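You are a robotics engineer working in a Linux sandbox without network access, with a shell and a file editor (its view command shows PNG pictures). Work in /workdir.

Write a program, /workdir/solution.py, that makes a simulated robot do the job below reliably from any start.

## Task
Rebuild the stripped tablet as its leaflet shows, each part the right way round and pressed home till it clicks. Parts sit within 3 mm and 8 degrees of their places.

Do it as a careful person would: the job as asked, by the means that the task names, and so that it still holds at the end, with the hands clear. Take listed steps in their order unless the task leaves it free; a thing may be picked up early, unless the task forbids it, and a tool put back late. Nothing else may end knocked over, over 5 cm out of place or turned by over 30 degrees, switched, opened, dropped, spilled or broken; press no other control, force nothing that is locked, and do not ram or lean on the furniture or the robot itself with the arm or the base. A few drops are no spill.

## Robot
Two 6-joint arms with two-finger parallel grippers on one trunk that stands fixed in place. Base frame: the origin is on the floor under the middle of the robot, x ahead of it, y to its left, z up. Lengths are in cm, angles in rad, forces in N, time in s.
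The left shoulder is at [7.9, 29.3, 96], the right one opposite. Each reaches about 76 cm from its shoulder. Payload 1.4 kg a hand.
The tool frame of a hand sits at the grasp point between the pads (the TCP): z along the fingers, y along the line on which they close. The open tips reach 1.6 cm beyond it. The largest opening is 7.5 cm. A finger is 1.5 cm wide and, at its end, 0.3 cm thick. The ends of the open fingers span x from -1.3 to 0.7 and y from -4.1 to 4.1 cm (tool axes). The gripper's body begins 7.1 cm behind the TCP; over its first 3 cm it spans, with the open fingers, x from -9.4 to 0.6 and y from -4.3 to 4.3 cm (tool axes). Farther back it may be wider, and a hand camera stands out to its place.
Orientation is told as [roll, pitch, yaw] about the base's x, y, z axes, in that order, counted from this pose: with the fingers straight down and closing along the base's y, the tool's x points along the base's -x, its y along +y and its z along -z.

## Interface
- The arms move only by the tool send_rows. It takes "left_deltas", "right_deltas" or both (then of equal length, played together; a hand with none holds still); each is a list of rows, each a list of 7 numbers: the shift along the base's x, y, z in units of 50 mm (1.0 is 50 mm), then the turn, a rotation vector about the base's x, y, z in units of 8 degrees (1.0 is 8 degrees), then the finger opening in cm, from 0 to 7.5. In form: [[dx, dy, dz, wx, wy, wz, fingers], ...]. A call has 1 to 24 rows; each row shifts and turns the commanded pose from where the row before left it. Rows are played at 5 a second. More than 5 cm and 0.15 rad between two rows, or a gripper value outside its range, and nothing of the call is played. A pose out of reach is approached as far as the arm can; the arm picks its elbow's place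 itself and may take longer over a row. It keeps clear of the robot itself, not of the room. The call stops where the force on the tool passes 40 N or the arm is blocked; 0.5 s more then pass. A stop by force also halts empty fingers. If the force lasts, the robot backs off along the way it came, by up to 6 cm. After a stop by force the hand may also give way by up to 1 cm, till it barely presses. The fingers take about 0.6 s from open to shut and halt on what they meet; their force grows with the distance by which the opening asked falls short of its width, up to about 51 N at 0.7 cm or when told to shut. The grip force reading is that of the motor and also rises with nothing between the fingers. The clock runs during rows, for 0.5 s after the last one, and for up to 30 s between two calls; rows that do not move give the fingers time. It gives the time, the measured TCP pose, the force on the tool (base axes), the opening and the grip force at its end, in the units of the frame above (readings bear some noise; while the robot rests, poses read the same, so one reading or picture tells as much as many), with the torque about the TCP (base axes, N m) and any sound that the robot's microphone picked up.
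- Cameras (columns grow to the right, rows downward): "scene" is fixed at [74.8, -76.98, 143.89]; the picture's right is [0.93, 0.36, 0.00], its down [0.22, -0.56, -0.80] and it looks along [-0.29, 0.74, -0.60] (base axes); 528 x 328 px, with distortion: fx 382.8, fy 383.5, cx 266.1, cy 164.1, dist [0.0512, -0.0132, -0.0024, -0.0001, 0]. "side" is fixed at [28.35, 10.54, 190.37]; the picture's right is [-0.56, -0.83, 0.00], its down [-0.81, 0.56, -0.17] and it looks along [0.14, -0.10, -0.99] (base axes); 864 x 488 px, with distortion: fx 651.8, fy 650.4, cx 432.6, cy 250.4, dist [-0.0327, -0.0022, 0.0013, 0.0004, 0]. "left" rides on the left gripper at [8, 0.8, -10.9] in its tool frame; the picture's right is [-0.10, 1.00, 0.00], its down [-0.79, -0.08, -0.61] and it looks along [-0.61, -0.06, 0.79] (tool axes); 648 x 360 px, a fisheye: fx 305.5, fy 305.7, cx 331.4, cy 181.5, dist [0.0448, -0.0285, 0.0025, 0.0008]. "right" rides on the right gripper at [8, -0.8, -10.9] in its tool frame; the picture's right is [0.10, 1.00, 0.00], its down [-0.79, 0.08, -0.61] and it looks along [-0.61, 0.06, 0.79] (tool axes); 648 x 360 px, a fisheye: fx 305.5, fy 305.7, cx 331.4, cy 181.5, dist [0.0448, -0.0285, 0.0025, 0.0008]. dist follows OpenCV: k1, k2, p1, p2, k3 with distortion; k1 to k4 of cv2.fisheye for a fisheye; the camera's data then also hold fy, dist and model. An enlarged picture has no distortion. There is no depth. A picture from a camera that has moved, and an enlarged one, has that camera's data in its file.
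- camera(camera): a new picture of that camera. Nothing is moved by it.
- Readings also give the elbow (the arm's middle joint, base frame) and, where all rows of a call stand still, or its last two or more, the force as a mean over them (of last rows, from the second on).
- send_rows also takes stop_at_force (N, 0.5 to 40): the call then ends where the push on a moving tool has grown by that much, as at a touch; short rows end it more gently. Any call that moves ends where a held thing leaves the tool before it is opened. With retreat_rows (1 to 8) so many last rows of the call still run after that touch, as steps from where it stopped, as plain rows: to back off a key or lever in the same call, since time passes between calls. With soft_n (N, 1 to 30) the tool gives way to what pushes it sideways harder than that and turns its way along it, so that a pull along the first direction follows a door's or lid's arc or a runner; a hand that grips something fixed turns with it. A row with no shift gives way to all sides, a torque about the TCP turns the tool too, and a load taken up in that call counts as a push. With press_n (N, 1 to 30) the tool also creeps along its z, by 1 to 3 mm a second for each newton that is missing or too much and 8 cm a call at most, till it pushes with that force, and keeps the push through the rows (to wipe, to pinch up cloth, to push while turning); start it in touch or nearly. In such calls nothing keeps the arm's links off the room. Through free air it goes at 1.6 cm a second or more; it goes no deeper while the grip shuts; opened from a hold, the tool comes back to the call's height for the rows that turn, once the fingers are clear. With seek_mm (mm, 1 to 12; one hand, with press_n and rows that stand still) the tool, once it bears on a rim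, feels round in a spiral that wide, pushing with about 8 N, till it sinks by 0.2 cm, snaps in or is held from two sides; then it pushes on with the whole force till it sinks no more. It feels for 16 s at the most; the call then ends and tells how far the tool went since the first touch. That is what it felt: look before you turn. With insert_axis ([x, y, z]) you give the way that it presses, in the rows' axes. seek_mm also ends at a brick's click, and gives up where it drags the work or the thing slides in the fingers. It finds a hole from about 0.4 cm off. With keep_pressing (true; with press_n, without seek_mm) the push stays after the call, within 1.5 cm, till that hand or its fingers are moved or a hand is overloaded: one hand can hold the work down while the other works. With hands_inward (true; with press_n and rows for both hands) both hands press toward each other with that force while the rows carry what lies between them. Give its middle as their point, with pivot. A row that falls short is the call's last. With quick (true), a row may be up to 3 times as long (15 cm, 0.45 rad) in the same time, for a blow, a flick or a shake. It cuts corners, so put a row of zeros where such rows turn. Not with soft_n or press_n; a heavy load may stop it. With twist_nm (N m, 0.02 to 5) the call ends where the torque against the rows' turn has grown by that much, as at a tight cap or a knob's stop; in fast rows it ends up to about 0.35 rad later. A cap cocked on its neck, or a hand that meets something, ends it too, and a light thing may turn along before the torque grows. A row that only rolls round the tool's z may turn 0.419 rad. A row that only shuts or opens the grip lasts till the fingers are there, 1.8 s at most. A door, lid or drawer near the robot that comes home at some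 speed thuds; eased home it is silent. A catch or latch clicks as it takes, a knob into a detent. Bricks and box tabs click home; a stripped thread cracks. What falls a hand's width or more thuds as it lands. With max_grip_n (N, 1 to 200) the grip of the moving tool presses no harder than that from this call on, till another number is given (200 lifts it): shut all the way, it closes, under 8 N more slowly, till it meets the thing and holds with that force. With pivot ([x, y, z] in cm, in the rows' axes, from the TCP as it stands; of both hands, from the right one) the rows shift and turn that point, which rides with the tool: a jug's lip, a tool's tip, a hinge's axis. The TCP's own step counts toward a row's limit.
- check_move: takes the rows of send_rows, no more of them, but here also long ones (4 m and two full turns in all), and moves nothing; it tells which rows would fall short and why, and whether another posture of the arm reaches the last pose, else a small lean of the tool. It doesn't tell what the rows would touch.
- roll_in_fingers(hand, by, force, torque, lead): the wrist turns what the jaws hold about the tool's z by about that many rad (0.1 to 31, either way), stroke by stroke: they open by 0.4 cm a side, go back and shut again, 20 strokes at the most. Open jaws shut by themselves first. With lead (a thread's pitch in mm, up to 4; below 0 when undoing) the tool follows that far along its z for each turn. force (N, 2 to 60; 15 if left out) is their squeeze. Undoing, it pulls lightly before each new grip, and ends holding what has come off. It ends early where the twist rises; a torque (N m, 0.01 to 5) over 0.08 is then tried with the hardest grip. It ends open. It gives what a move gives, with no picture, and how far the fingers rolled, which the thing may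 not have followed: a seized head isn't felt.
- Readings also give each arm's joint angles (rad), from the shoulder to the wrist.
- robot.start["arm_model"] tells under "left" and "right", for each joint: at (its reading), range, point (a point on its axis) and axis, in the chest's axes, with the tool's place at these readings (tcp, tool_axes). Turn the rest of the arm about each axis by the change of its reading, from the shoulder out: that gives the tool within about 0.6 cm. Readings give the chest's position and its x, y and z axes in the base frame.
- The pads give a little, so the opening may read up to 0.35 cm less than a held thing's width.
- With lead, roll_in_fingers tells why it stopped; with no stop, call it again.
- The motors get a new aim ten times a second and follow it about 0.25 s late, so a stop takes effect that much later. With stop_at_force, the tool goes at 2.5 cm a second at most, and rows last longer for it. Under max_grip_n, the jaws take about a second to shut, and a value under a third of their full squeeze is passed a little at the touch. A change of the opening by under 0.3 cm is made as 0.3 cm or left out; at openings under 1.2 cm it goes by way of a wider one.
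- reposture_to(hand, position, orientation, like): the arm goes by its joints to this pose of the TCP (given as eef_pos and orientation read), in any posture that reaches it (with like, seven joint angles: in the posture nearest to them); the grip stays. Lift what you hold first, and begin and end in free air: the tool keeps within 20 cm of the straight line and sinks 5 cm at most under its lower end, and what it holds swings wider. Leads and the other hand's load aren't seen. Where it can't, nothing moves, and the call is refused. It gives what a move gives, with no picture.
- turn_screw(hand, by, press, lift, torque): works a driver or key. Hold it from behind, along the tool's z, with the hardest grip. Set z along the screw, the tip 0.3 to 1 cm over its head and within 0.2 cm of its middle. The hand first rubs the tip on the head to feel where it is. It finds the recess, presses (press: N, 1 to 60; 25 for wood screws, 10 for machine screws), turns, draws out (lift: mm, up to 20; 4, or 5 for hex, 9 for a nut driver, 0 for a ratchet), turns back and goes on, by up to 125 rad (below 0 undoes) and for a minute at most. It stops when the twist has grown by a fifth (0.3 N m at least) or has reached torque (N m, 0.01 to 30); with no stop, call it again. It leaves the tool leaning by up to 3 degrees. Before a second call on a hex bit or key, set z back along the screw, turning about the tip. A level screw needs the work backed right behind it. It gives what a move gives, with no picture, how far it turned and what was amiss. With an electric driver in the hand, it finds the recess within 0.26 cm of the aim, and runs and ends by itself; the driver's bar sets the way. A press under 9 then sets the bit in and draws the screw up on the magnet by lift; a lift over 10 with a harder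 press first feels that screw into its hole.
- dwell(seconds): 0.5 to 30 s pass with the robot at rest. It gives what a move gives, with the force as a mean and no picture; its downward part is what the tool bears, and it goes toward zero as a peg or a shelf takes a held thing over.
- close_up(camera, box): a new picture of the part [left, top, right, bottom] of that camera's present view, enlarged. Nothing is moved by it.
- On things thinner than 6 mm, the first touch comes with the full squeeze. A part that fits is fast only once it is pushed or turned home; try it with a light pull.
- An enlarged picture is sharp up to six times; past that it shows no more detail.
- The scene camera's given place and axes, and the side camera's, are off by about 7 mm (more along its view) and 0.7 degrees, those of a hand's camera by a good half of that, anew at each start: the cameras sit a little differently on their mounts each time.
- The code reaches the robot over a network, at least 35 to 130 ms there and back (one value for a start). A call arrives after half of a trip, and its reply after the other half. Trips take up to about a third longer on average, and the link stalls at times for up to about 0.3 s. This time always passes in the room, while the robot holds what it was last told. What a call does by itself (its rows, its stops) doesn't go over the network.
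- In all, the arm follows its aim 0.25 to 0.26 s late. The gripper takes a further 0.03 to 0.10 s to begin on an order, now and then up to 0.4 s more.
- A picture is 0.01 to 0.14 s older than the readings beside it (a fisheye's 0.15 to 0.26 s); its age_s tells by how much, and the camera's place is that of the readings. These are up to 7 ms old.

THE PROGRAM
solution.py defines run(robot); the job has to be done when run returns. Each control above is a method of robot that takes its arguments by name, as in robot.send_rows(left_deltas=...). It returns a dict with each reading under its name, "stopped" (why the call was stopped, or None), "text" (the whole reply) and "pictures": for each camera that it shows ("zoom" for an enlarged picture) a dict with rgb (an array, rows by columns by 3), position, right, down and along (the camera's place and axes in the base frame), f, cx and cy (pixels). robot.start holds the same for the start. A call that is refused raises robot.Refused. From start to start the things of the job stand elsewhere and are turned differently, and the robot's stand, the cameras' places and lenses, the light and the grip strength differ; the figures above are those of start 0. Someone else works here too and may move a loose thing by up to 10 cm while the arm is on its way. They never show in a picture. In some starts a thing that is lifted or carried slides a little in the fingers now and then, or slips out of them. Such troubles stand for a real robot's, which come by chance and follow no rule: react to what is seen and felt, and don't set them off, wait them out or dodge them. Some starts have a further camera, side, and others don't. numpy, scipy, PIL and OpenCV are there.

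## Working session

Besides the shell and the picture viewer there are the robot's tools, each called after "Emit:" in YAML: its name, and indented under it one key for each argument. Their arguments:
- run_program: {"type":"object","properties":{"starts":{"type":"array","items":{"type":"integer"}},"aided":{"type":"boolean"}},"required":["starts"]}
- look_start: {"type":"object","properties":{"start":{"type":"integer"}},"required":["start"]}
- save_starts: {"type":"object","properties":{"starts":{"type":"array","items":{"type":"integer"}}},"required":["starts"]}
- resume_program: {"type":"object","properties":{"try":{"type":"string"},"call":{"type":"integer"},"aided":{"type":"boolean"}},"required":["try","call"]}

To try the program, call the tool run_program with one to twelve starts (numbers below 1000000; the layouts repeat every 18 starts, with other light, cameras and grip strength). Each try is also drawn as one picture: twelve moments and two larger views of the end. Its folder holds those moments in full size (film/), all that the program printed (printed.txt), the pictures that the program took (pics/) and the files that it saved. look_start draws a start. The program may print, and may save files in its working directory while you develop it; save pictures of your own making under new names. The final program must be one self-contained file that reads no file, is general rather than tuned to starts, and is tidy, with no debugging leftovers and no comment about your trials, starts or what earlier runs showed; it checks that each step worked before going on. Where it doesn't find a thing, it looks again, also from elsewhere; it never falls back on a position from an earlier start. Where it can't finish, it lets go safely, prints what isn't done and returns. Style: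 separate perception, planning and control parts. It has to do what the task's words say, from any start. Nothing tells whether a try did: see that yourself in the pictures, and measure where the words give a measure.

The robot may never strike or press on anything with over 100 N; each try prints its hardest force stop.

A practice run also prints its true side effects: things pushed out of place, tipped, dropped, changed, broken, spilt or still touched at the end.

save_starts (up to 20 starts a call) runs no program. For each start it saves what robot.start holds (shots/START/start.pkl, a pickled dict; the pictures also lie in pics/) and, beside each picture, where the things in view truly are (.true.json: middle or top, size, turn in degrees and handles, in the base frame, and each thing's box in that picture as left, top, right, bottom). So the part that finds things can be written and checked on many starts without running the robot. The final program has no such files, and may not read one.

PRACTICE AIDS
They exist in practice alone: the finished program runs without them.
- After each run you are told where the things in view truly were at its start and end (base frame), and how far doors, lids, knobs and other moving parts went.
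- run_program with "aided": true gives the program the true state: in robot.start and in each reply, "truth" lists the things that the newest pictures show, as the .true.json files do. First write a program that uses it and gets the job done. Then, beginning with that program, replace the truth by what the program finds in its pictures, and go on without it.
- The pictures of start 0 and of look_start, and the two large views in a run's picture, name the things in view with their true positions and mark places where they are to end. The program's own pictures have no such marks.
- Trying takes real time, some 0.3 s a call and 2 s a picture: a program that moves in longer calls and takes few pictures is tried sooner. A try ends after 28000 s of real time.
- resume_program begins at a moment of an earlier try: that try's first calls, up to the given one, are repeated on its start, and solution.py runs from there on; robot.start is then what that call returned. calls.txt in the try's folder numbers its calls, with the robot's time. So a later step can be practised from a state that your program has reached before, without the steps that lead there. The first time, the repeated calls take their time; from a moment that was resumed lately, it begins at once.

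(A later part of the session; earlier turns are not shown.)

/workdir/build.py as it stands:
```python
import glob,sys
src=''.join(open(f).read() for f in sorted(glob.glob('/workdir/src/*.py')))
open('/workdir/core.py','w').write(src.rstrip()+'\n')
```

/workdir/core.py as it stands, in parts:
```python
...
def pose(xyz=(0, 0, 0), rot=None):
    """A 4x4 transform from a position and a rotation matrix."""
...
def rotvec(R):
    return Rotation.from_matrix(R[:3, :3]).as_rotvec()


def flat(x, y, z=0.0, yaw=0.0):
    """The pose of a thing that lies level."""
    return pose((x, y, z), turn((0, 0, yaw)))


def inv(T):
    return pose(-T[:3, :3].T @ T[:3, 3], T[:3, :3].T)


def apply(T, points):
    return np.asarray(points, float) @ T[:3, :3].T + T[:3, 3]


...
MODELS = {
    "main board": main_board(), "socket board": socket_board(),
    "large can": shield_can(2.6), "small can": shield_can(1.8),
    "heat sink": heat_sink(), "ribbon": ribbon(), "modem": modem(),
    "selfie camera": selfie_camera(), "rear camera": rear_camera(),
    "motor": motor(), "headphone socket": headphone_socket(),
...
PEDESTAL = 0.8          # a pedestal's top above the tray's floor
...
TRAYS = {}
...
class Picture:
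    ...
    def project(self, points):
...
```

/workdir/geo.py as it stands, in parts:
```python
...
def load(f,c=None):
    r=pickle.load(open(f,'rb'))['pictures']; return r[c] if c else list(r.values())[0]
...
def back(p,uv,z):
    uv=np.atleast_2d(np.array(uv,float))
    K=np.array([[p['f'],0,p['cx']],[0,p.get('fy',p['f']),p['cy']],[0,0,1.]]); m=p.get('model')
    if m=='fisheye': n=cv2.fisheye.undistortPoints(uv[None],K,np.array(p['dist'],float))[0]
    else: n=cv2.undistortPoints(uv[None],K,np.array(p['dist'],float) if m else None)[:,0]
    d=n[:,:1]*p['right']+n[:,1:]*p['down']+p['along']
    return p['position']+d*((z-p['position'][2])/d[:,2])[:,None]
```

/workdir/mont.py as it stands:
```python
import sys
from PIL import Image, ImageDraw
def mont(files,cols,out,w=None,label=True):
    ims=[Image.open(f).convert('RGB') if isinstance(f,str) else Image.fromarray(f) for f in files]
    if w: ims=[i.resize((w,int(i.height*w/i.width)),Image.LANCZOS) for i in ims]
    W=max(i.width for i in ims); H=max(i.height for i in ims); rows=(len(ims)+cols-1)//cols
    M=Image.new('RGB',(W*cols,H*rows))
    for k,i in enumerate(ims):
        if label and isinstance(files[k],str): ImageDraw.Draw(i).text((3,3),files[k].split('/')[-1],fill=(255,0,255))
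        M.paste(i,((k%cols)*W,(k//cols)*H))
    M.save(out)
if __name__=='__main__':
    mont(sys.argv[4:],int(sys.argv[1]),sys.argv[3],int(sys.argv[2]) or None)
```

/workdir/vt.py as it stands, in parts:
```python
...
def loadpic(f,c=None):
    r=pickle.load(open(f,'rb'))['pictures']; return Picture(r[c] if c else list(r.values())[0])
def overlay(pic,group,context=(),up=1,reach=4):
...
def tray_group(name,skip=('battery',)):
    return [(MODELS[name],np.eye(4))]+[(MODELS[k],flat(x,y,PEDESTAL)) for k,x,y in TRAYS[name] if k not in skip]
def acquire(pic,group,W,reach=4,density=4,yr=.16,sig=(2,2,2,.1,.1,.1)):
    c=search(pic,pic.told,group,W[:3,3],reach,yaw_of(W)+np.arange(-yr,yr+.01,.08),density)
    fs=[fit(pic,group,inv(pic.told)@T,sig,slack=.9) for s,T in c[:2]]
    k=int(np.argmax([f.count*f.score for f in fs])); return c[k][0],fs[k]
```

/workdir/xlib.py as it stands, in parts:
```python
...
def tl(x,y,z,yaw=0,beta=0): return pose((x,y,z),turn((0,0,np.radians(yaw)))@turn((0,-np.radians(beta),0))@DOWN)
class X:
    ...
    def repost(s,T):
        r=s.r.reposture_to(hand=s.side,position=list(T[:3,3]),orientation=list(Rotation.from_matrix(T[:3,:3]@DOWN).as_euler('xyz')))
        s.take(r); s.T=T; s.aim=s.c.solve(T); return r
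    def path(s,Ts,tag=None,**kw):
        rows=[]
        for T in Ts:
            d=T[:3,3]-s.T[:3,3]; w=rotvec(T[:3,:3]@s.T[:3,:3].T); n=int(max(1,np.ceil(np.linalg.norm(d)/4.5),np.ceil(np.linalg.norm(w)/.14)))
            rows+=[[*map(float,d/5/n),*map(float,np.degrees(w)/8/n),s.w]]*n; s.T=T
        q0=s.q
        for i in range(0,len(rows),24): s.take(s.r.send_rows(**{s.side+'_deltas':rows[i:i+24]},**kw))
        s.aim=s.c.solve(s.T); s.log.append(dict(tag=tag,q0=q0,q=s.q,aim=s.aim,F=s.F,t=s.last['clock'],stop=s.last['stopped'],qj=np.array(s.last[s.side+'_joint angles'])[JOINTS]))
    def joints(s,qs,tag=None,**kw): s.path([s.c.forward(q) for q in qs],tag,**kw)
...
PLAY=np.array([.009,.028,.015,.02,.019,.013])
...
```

```bash
cd /workdir && head -12 runs/008_start10/printed.txt; cat > an4.py <<'E'
from xlib import *
from vt import *
D='runs/008_start10/'
L=pickle.load(open(D+'log.pkl','rb'))
for j in range(6):
    print(j,*[' | n%d %+d '%(n,s)+' '.join('%.1f'%(1000*s*l['dq']) for l in L if l['tag'] and l['tag'][:4]==('p',j,n,s)) for n in (1,2) for s in (1,-1)])
ims=[loadpic(D+n+'.pkl').rgb.astype(np.uint8) for n in 'side_raw side_z frz_7.5 touch0_2.5 touch1_2.5 dragged'.split()]
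ims[1]=np.clip(ims[1]*1.6,0,255).astype(np.uint8); ims[2]=np.clip(ims[2]*1.6,0,255).astype(np.uint8)
mont(ims,3,'v/a.png',w=600)
E
python an4.py
```

```text
[343.4771 209.8893]
0 0.5 [37.    4.22 76.69] [-0.9   0.    1.    0.    0.05  0.01] [-0.002  0.022  0.018 -0.014  0.    -0.001] None
0 1.0 [37.05  4.27 76.51] [-1.3  -1.5   5.    0.01  0.    0.01] [-0.002  0.028  0.019 -0.018  0.    -0.001] None
0 1.5 [37.07  4.25 76.5 ] [-1.1   0.3   6.7  -0.01  0.02  0.  ] [-0.001  0.036  0.025 -0.031  0.    -0.   ] None
0 2.0 [37.05  4.27 76.47] [-0.5  -0.5   8.5   0.01  0.01  0.02] [-0.002  0.043  0.03  -0.043  0.    -0.001] None
0 2.5 [37.05  4.27 76.46] [ 0.6   0.1  10.2   0.01  0.05  0.  ] [-0.002  0.051  0.036 -0.056  0.    -0.001] None
0 3.0 [37.04  4.28 76.44] [-0.2  -0.7  12.3  -0.04  0.05 -0.02] [-0.002  0.058  0.041 -0.069  0.    -0.002] None
0 4.0 [37.01  4.3  76.39] [ 2.3  -0.3  17.1  -0.07  0.04  0.05] [-0.001  0.074  0.05  -0.093  0.005 -0.   ] None
0 5.0 [36.94  4.32 76.34] [ 2.2   0.   19.7  -0.07  0.08  0.02] [ 0.     0.093  0.051 -0.11   0.014  0.001] None
0 6.0 [36.92  4.33 76.29] [ 0.7  -0.7  22.6  -0.07  0.08  0.05] [ 0.001  0.108  0.06  -0.134  0.019  0.004] None
0 7.0 [36.9   4.37 76.23] [ 0.6  -2.5  24.5  -0.07  0.07  0.01] [ 0.003  0.122  0.071 -0.158  0.025  0.005] None
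0 8.0 [36.75  4.26 76.1 ] [ 1.2  -2.7  29.3  -0.09  0.1  -0.02] [ 0.003  0.143  0.065 -0.175  0.029  0.006] None
0  | n1 +1 -1.1 -0.3 0.8 0.6 1.8 4.0 8.4  | n1 -1 -1.0 -1.0 0.2 2.0 3.7 4.6 7.7  | n2 +1 -1.0 -0.1 0.4 3.4 5.7  | n2 -1 -1.2 0.3 2.3 5.1 8.5
1  | n1 +1 0.0 0.2 -0.0 0.2 -0.1 1.7 4.0  | n1 -1 -0.0 -0.4 0.2 0.0 0.2 -0.0 0.2  | n2 +1 0.7 0.0 4.0 7.6 6.2  | n2 -1 -0.2 0.0 0.6 0.0 -0.0
2  | n1 +1 -0.1 0.2 0.9 9.1 0.3 12.4 7.3  | n1 -1 -0.0 0.1 -0.1 1.0 0.5 3.7 10.7  | n2 +1 0.0 4.8 3.1 12.7 18.0  | n2 -1 1.3 3.2 0.1 0.3 7.9
3  | n1 +1 0.0 -0.0 3.2 0.5 1.1 1.6 5.2  | n1 -1 0.3 0.0 1.6 0.1 0.8 1.9 6.4  | n2 +1 1.6 7.0 4.5 4.0 15.1  | n2 -1 -0.2 6.9 4.1 4.1 2.7
4  | n1 +1 -2.1 1.3 -1.3 0.5 2.1 0.0 0.8  | n1 -1 -0.8 -1.3 0.8 -0.0 -0.0 0.5 -0.8  | n2 +1 -2.1 2.1 -2.6 5.9 3.8  | n2 -1 -2.8 -1.8 2.6 0.3 3.0
5  | n1 +1 15.7 6.7 2.3 2.3 6.8 4.5 4.6  | n1 -1 2.2 2.3 -0.0 -2.1 -2.1 11.1 9.1  | n2 +1 6.8 4.4 0.2 6.7 4.6  | n2 -1 -0.0 4.5 -2.3 0.2 6.8
```

View /workdir/v/a.png

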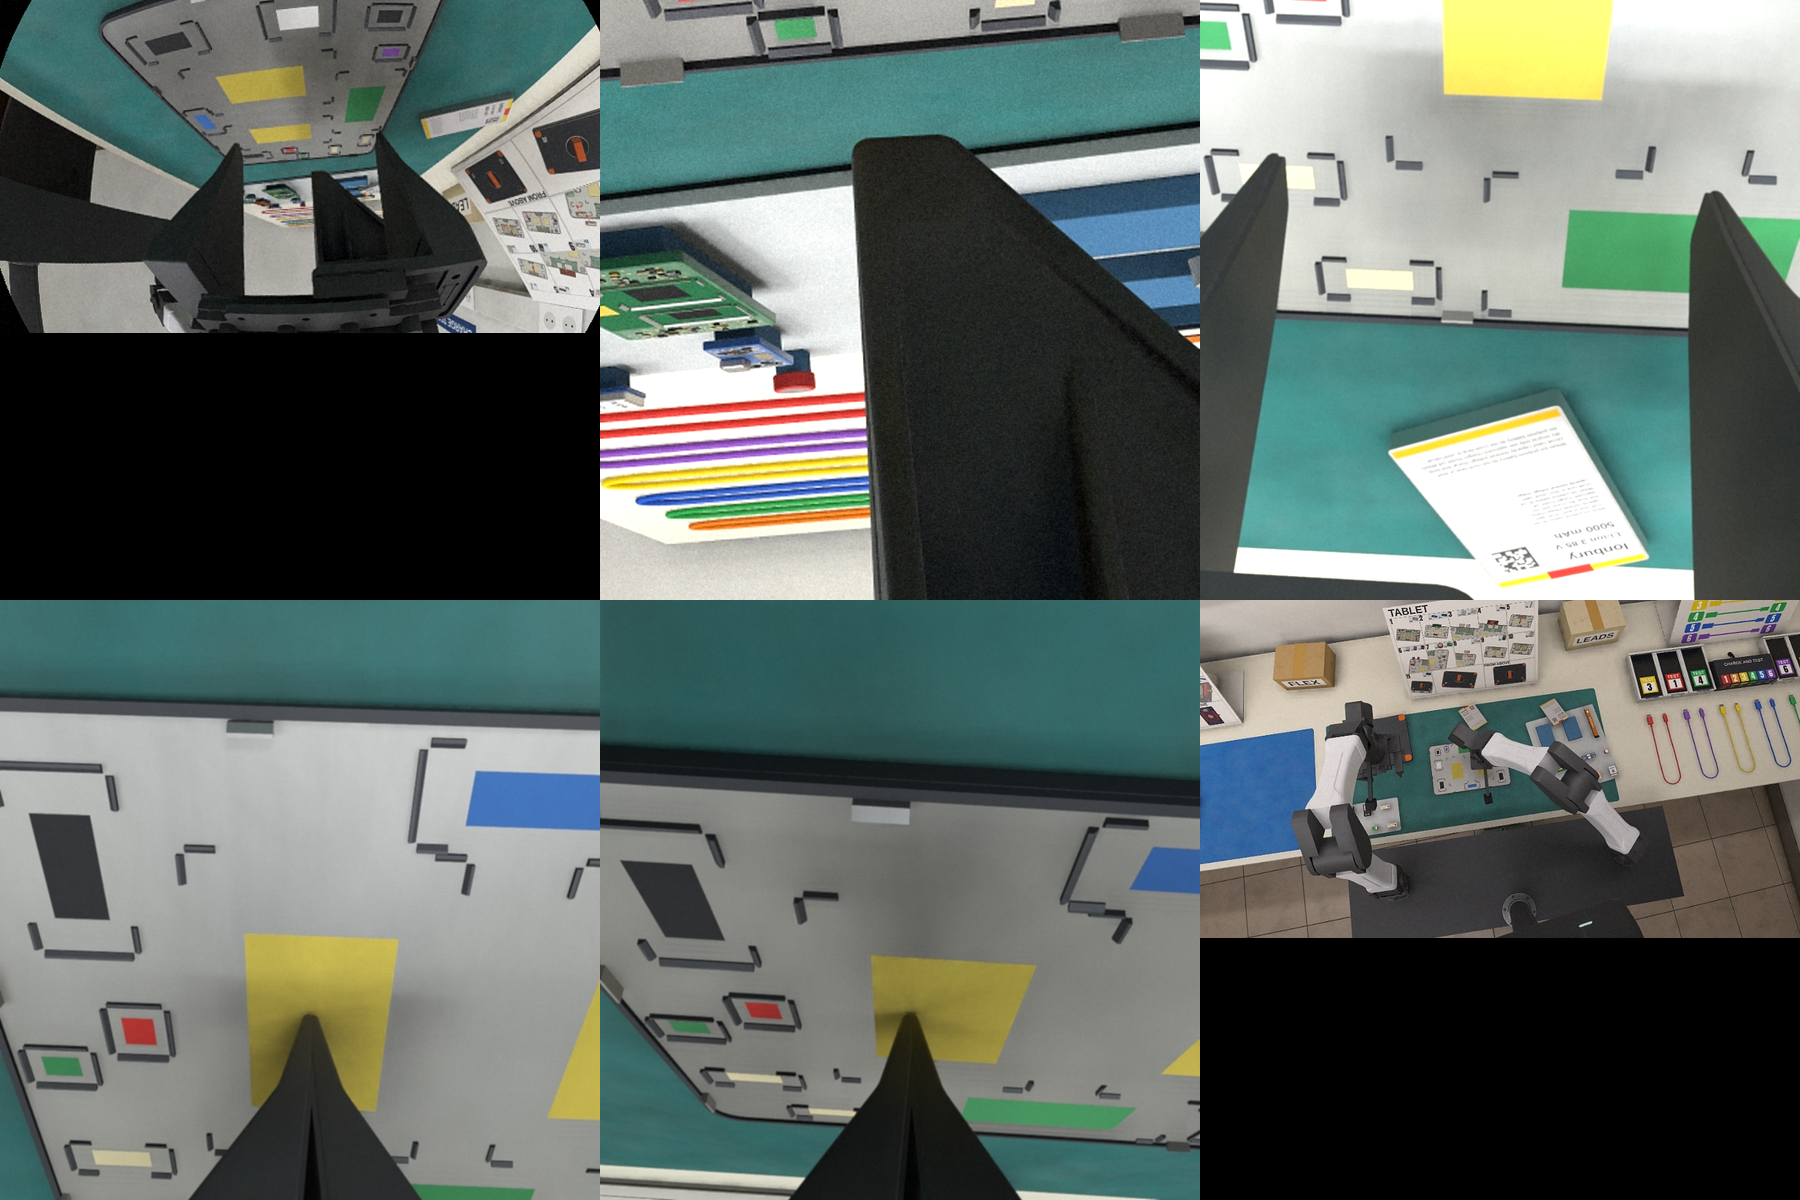

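```bash
cd /workdir && cat > solution.py <<'E'
import sys; sys.path.insert(0,'/workdir')
from xlib import *
def run(robot):
    rng=np.random.default_rng(0); A=X(robot,'right')
    PH=np.array([1,1,-1,1,-1,1])
    for k,T in enumerate([tl(40,-25,84),tl(55,-8,84,0,35)]):
        r=A.repost(T); q0=A.aim.copy(); P=PLAY+[0,.004*k,0,0,0,0]
        for i in range(80):
            g=q0+rng.uniform(-.012,.012,6); m=i%4
            if m==0: seq=[g+PH*(-1)**c*(P+a) for c,a in enumerate(np.linspace(.014,-.006,11)) for _ in range(2)]
            if m==1: seq=[g+PH*(-1)**c*(P*1.2+a) for c,a in enumerate(np.linspace(.014,-.006,22))]
            if m==2: seq=[g+PH*s*(P+a) for c,a in enumerate(np.linspace(.024,.004,11)) for s in ((-1)**c,0)]
            if m==3: seq=[g+PH*(-1)**c*(P+a) for c,a in enumerate(np.linspace(.008,-.004,5)) for _ in range(2)]
            t=time.time(); A.joints(seq+[g],(k,m)); A.log[-1]['M']=A.M; A.log[-1]['T']=A.T; A.log[-1]['n']=A.last['clock']
    for k in (0,1):
        for m in range(4):
            L=[l for l in A.log if l['tag']==(k,m)]; e=np.array([l['q']-l['aim'] for l in L])*1000; p=np.array([l['M'][:3,3]-l['T'][:3,3] for l in L])*10
            print(k,m,'mean',e.mean(0).round(1),'sd',e.std(0).round(1),'mm',p.mean(0).round(1),p.std(0).round(2))
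    pickle.dump(A.log,open('log.pkl','wb'))
E
```

```text
(no output)
```

Emit:
run_program:
  starts: [10]

```text
start 10: the program ran to its end; ended at 815 s after 202 calls; force stops 0; side effects: none; picture: runs/009_start10/film.png
truly, at the start (base frame, cm): tablet main board middle [34.0, -19.3, 75.6], turned -82.0 degrees; tablet socket board middle [35.4, -29.0, 75.7], turned -82.0 degrees; large shield can middle [27.1, -16.8, 75.5], turned -82.0 degrees; small shield can middle [27.8, -22.0, 75.5], turned -82.0 degrees; copper heat sink middle [28.8, -28.6, 75.5], turned -82.0 degrees; tablet ribbon middle [46.3, -32.1, 75.6], turned -82.0 degrees; rear camera middle [23.2, 46.9, 75.8], turned -89.0 degrees; selfie camera middle [23.3, 42.7, 75.7], turned -89.0 degrees; modem middle [29.8, -35.4, 75.6], turned -82.0 degrees; headphone socket middle [23.3, 38.3, 75.7], turned -89.0 degrees; vibration motor middle [36.3, -34.8, 75.6], turned -82.0 degrees; antenna middle [23.4, 33.1, 75.7], turned -89.0 degrees; antenna middle [29.1, 34.8, 75.7], turned -89.0 degrees; tablet speaker middle [29.0, 45.2, 75.8], turned -89.0 degrees; tablet speaker middle [29.1, 40.2, 75.8], turned -89.0 degrees; tablet battery middle [54.2, 4.8, 74.5], turned -64.0 degrees
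truly, at the end (base frame, cm): tablet main board middle [34.0, -19.3, 75.6], turned -82.0 degrees; tablet socket board middle [35.4, -29.0, 75.7], turned -82.0 degrees; large shield can middle [27.1, -16.8, 75.5], turned -82.0 degrees; small shield can middle [27.8, -22.0, 75.5], turned -82.0 degrees; copper heat sink middle [28.8, -28.6, 75.5], turned -82.0 degrees; tablet ribbon middle [46.3, -32.1, 75.6], turned -82.0 degrees; rear camera middle [23.2, 46.9, 75.8], turned -89.0 degrees; selfie camera middle [23.3, 42.7, 75.7], turned -89.0 degrees; modem middle [29.8, -35.4, 75.6], turned -82.0 degrees; headphone socket middle [23.3, 38.3, 75.7], turned -89.0 degrees; vibration motor middle [36.3, -34.8, 75.6], turned -82.0 degrees; antenna middle [23.4, 33.1, 75.7], turned -89.0 degrees; antenna middle [29.1, 34.8, 75.7], turned -89.0 degrees; tablet speaker middle [29.0, 45.2, 75.8], turned -89.0 degrees; tablet speaker middle [29.1, 40.2, 75.8], turned -89.0 degrees; tablet battery middle [54.2, 4.8, 74.5], turned -64.0 degrees
0 0 mean [-2.   5.3  1.   1.8 -0.  -3. ] sd [1.8 3.  5.  3.1 1.1 2.7] mm [-1.3 -1.  -1.8] [0.96 0.69 0.75]
0 1 mean [-1.8  5.1  0.6  1.5 -0.8 -1.8] sd [1.8 5.6 4.6 3.5 5.  3.2] mm [-1.1 -0.7 -1.7] [1.3  1.03 1.86]
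0 2 mean [-1.7  6.3 -0.1  1.5 -0.1 -3.6] sd [1.7 2.  3.5 2.5 1.  1.6] mm [-1.  -0.8 -2. ] [0.76 0.54 0.77]
0 3 mean [-2.2  6.7  0.6  1.8 -0.4 -2.9] sd [2.2 2.9 4.4 3.4 1.9 2.3] mm [-1.3 -1.  -2.2] [0.88 0.79 0.93]
1 0 mean [ 1.   5.3  3.1 -1.1  3.3  0.5] sd [1.6 3.7 8.  4.5 1.8 1.9] mm [-1.2 -0.6 -3.6] [1.25 0.99 1.68]
1 1 mean [ 0.9 -0.4  8.4 -5.7  3.7 -2.3] sd [1.  7.  5.3 6.  3.8 2.7] mm [-1.1 -0.8 -2. ] [1.25 0.66 3.1 ]
1 2 mean [ 1.   5.6  3.4 -0.8  3.2  0.8] sd [1.3 2.6 6.3 5.7 1.3 1.5] mm [-1.4 -0.7 -3.9] [0.81 0.83 1.45]
1 3 mean [ 0.4  6.   7.5 -3.9  2.3  0.6] sd [2.  3.6 6.2 5.4 2.4 2.2] mm [-1.9 -1.1 -5.1] [1.05 0.94 1.49]
```

```bash
cd /workdir && cat > an5.py <<'E'
from xlib import *
from vt import *
D='runs/008_start10/'; rec=pickle.load(open(D+'rec.pkl','rb')); ims=[]
W=flat(38.5,7.99,74.55,-np.pi/2); g=[(MODELS['shell'],np.eye(4))]
if __name__=='__main__':
  for n in ('fr_7.5','fr_1.5','fl_7.5'):
    p=loadpic(D+n+'.pkl'); M,w,F=rec[n]; C=inv(M)@p.told; print(n,w,C[:3,3],C[:3,:3].T.ravel(),p.f,p.c)
    for s in (-1,1):
        u=p.project(apply(inv(C),[0.5,s*w/2,1.6])); x,y=int(u[0])-30,int(u[1])-30
        im=cv2.resize(np.clip(p.rgb[y:y+80,x:x+60]*1.3,0,255).astype(np.uint8),None,fx=5,fy=5,interpolation=cv2.INTER_CUBIC)
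        for P,c in (([0.5,s*w/2,1.6],(255,0,0)),([-.3,s*w/2,1.6],(0,255,0)),([0.5,s*(w/2+.3),1.6],(0,0,255)),([0.55,s*w/2,0],(255,0,255))):
            v=(p.project(apply(inv(C),P))-[x,y]+.5)*5-.5; cv2.circle(im,tuple(v.round().astype(int)),2,c,-1)
        ims.append(im)
  mont(ims,6,'v/a.png')
  for n in 'fr_7.5 fr_0 pre0 touch0_2.5 touch0_5.0 hard0 pre1 touch1_2.5 touch1_5.0 hard1'.split():
    p=loadpic(D+n+'.pkl'); M,w,F=rec[n]; s,f=acquire(p,g,W); H=W@inv(f.pose)@inv(p.told)@M
    print(n,'%.2f'%f.score,'F%.0f'%F[2],(H[:3,3]-M[:3,3]).round(2),np.degrees(rotvec(H[:3,:3]@M[:3,:3].T)).round(2),'tcp above floor %.3f'%(H[2,3]-74.55),'z row',H[2,:3])
  p=loadpic(D+'side_z.pkl'); M=rec['fr_0'][0]; C=inv(M)@p.told
  for u in ((257,143),(300,135),(345,137),(600,358),(273,598),(253,160)):
    r=C[:3,:3]@np.r_[(np.array(u)*648/600-p.c)/p.f,1]; print(u,(C[:3,3]+r*(0.2-C[1,3])/r[1]).round(2))
E
python an5.py
```

```text
fr_7.5 7.5 [  8.0329  -0.8412 -10.8651] [ 0.0991  0.9951 -0.0011 -0.7861  0.0776 -0.6131 -0.6101  0.0616  0.79  ] [644.9 644.9] [327.8 517.2]
fr_1.5 1.5 [  8.042   -0.8412 -10.8631] [ 0.0982  0.9952 -0.0018 -0.7862  0.0765 -0.6132 -0.6101  0.0616  0.7899] [644.9 644.9] [327.8 517.2]
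fl_7.5 7.5 [  8.0501   0.7426 -10.8699] [-0.097   0.9953 -0.0015 -0.7858 -0.0776 -0.6135 -0.6108 -0.0583  0.7897] [644.9 644.9] [327.8 517.2]
fr_7.5 0.67 F-0 [ 0.12 -0.24 -0.65] [-2.18 -1.01 -4.34] tcp above floor 4.844 z row [-0.014  -0.0432 -0.999 ]
fr_0 0.67 F0 [ 0.11 -0.24 -0.64] [-2.23 -0.99 -4.34] tcp above floor 4.864 z row [-0.0147 -0.0421 -0.999 ]
pre0 0.72 F-0 [ 0.13 -0.51 -0.76] [-2.37 -0.81 -4.44] tcp above floor 2.103 z row [-0.0156 -0.0408 -0.999 ]
touch0_2.5 0.71 F10 [ 0.28 -0.51 -0.5 ] [-2.2  -0.97 -4.55] tcp above floor 1.408 z row [-0.0232 -0.0328 -0.9992]
touch0_5.0 0.71 F20 [ 0.38 -0.58 -0.37] [-2.17 -0.89 -4.65] tcp above floor 1.424 z row [-0.0149 -0.0203 -0.9997]
hard0 0.71 F29 [ 0.58 -0.52 -0.15] [-1.88 -1.02 -4.72] tcp above floor 1.396 z row [-0.007  -0.0041 -1.    ]
pre1 0.59 F-1 [ 0.24 -0.58 -0.68] [ 0.11 -0.98 -4.12] tcp above floor 1.933 z row [-0.5073 -0.008  -0.8617]
touch1_2.5 0.60 F13 [ 0.37 -0.56 -0.38] [ 0.23 -1.13 -4.08] tcp above floor 1.516 z row [-0.5078 -0.0093 -0.8614]
touch1_5.0 0.62 F25 [ 0.4  -0.56 -0.27] [ 0.23 -1.27 -3.96] tcp above floor 1.512 z row [-0.5263 -0.024  -0.85  ]
hard1 0.61 F30 [ 0.44 -0.53 -0.14] [ 0.29 -1.46 -3.95] tcp above floor 1.493 z row [-0.5342 -0.0325 -0.8447]
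(257, 143) [0.36 0.2  1.83]
(300, 135) [-0.14  0.2   1.88]
(345, 137) [-0.65  0.2   1.82]
(600, 358) [-3.26  0.2  -0.92]
(273, 598) [ 0.53  0.2  -3.26]
(253, 160) [0.42 0.2  1.63]
```

View /workdir/v/a.png

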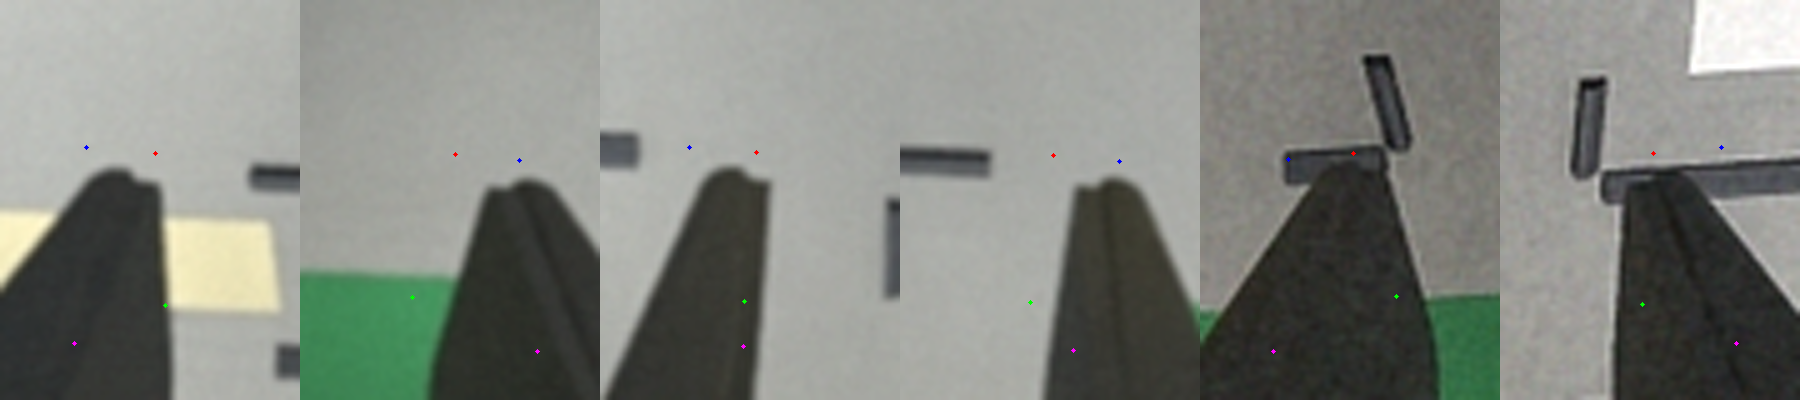

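```bash
cd /workdir && cat > t5.py <<'E'
from vt import *
D='runs/006_start10/'
TR={'large tray':None,'small tray':None}
def traypose(name,kind,xy,yaw,idx=0):
    k,x,y=[t for t in TRAYS[name] if t[0]==kind][idx]; return flat(*xy,75.4,np.radians(yaw))@flat(-x,-y,-PEDESTAL)
WL=traypose('large tray','main board',(34,-19.3),-82); WS=traypose('small tray','rear camera',(23.2,46.9),-89)
def views():
  for n in 'h_a h_b h_c h_d h_e h_f h_g h_h h_i'.split():
    name,W=('large tray',WL) if n<'h_g' else ('small tray',WS)
    yield n,name,W
if __name__=='__main__':
  ims=[]
  for n,name,W in views():
    pic=loadpic(D+n+'_0.pkl'); g=tray_group(name); s,f=acquire(pic,g,W)
    print(n,'%.2f %.2f'%(s,f.score),f.count,f.shares.round(2))
    if n in('h_a','h_c','h_e','h_f','h_g','h_i'): ims.append(overlay(pic,[(m,f.pose@P) for m,P in g]))
  mont(ims,3,'v/a.png')
E
python t5.py
```

```text
h_a 0.48 0.72 1243 [0.56  nan 0.74 0.78 0.74 0.72 0.83 0.95 0.91]
h_b 0.53 0.72 1645 [0.51 0.81 0.93 0.68  nan 0.88 0.14  nan  nan]
h_c 0.65 0.76 1360 [0.64  nan  nan  nan  nan 0.92 0.81  nan 0.  ]
h_d 0.45 0.62 865 [0.53  nan  nan 0.15 0.69 0.2  0.89 0.98 1.  ]
h_e 0.53 0.87 808 [0.87  nan  nan  nan  nan  nan  nan  nan 0.88]
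h_f 0.50 0.54 1801 [0.51  nan 0.35 0.75  nan 0.72 0.29 0.64 0.21]
h_g 0.69 0.91 1451 [0.74 1.   0.96 0.93  nan 1.   1.   0.95]
h_h 0.72 0.93 1461 [0.91  nan 0.94 0.95 0.82 0.95 0.98 0.95]
h_i 0.06 0.02 32 [0.06 0.   0.   0.    nan 0.   0.   0.  ]
```

View /workdir/v/a.png

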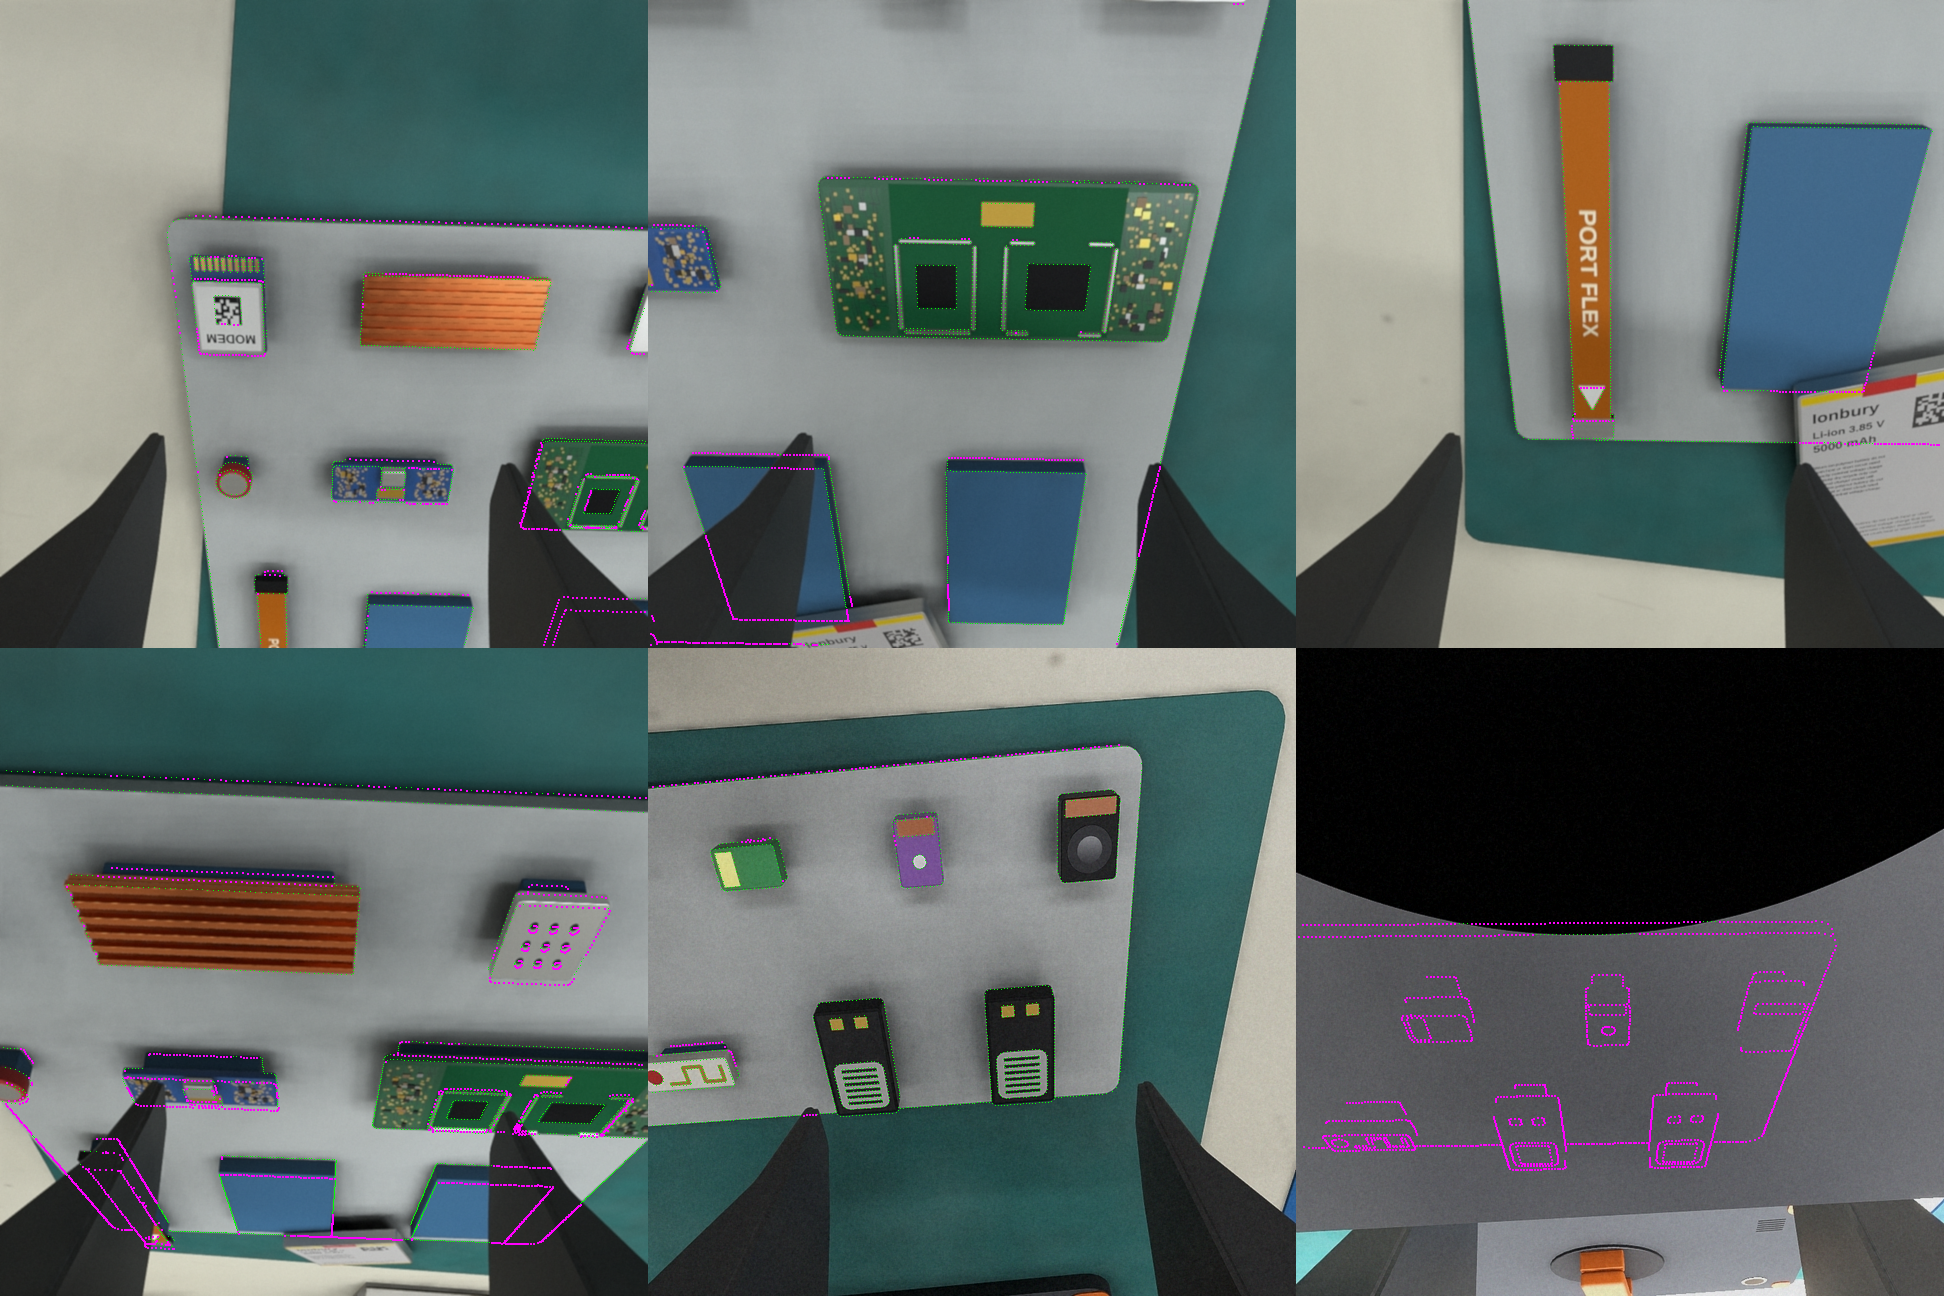

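```bash
cd /workdir && cat >> src/20_vision.py <<'E'


# The hand's frame has the tool's axes and lies midway between the fingertips,
# at the corner that faces the camera. FINGER holds one finger's corners in it.
HAND = pose((0.5, 0, 1.6))
FINGER_END = 0.95       # width of a finger's flat end
FINGER = np.array([(x, y, z) for z, near, far, thick in ((0.05, 0.06, -1.0, 0.33), (-8.7, 0.3, -9.9, 2.5))
                   for x in (near, far) for y in (-0.04, thick)])
PALM = np.array(list(itertools.product((0.3, -10.0), (-6.5, 6.5), (-8.5, -12.0))))


def hide_hand(picture, mount, width):
    """Mark what the fingers and the palm cover, for a camera at `mount` in the hand."""
    mask = np.zeros(picture.shape, np.uint8)
    for corners in ((FINGER + (0, width / 2, 0)) * (1, side, 1) for side in (-1, 1)):
        paint_hull(mask, picture, apply(inv(mount), corners))
    paint_hull(mask, picture, apply(inv(mount), PALM))
    picture.hidden = cv2.dilate(mask, np.ones((5, 5))) > 0


def paint_hull(mask, picture, corners):
    share = np.linspace(0, 1, 5)[:, None, None, None]
    points = (share * corners[:, None] + (1 - share) * corners).reshape(-1, 3)
    uv = np.clip(picture.project(points), -3000, 3000).astype(np.int32)
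    cv2.fillConvexPoly(mask, cv2.convexHull(uv), 1)


def find_fingertips(pictures, mount, width):
    """The camera's true place in the hand, from pictures of the open fingers over
    different ground: only the fingers are dark in all of them. None if they don't show."""
    picture = pictures[0]
    bright = cv2.GaussianBlur(np.max([p.rgb[..., 1] for p in pictures], 0), (0, 0), 0.7)
    rays = []
    for side in (-1, 1):
        u, v = picture.project(apply(inv(mount), (0, side * width / 2, 0))).round().astype(int)
        patch = cv2.resize(bright[v - 35:v + 45, u - 50:u + 50], None, fx=4, fy=4, interpolation=cv2.INTER_CUBIC)
        low, high = np.percentile(patch, (3, 60))
        _, labels = cv2.connectedComponents((patch < (low + high) / 2).astype(np.uint8))
        if high < 1.5 * low or not labels[-1].any():
            return None
        finger = labels == np.bincount(labels[-1][labels[-1] > 0]).argmax()
        top = np.flatnonzero(finger.any(1))[0]
        rows = np.arange(top + 28, min(top + 84, len(finger)))
        if top == 0 or len(rows) < 20:
            return None
        inner = [np.flatnonzero(finger[row])[0 if side > 0 else -1] - 0.5 * side for row in rows]
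        tip = np.array([np.polyval(np.polyfit(rows, inner, 1), top), top - 0.5])
        rays.append(mount[:3, :3] @ np.r_[((tip + 0.5) / 4 - 0.5 + (u - 50, v - 35) - picture.c) / picture.f, 1])
    depths = np.linalg.lstsq(np.c_[-rays[0], rays[1]], (0, width, 0), rcond=None)[0]
    place = -(depths[0] * rays[0] + depths[1] * rays[1]) / 2
    return pose(place, mount[:3, :3]) if np.linalg.norm(place - mount[:3, 3]) < 1.0 else None
E
python build.py; cat > t6.py <<'E'
from vt import *
from xlib import *
import geo
D='runs/006_start10/'; D8='runs/008_start10/'; rec=pickle.load(open(D8+'rec.pkl','rb'))
mounts={}
for side,n,sets in (('right','fr_7.5',['h_a h_b h_c','h_sh0 h_sh1 h_sh2','h_d h_e h_shhi','h_sh3']),('left','fl_7.5',['h_g h_h h_shl0','h_shl0 h_shl1 h_shy2','h_cov h_shy2'])):
    p=loadpic(D8+n+'.pkl'); C=inv(rec[n][0]@HAND)@p.told
    for s in sets:
        m=find_fingertips([loadpic(D+k+'_0.pkl') for k in s.split()],C,7.5); print(side,s,None if m is None else HAND[:3,3]+C[:3,3]-m[:3,3])
        if m is not None: mounts[side]=m
ims=[]
for n,side in (('fr_7.5','right'),('fr_1.5','right'),('fl_4','left'),('side_raw','left')):
    p=loadpic(D8+n+'.pkl'); hide_hand(p,mounts[side],rec[n][1] if n in rec else 7.5); im=np.clip(p.rgb*1.3,0,255).astype(np.uint8)
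    im[cv2.morphologyEx(p.hidden.astype(np.uint8),cv2.MORPH_GRADIENT,np.ones((2,2)))>0]=(255,0,0); ims.append(im[-360:])
mont(ims,2,'v/a.png')
p=geo.load('shots/0/start.pkl','side')
for z in (80,85): print(z,geo.back(p,[(737,233),(383,481),(829,352)],z))
p=geo.load('shots/10/start.pkl','side')
for z in (80,85): print(z,geo.back(p,np.array([(1350-1200,845-600),(1662-1200,808-600)])*1.44,z))
E
python t6.py
```

```text
right h_a h_b h_c None
right h_sh0 h_sh1 h_sh2 [0.5945 0.0671 1.2839]
right h_d h_e h_shhi [0.5743 0.0776 1.3132]
right h_sh3 None
left h_g h_h h_shl0 [ 0.1585 -0.0246  2.0538]
left h_shl0 h_shl1 h_shy2 [ 0.1718 -0.0184  2.0257]
left h_cov h_shy2 [ 0.1725 -0.0204  2.0249]
80 [[ 16.9728 -45.8054  80.    ]
 [ 17.378   27.7994  80.    ]
 [ -8.0222 -45.9343  80.    ]]
85 [[ 17.4882 -43.2529  85.    ]
 [ 17.875   27.0175  85.    ]
 [ -6.3744 -43.3759  85.    ]]
80 [[ 19.6596  43.7632  80.    ]
 [ 16.5059 -44.994   80.    ]]
85 [[ 19.2229  41.7905  85.    ]
 [ 16.2205 -42.7121  85.    ]]
```

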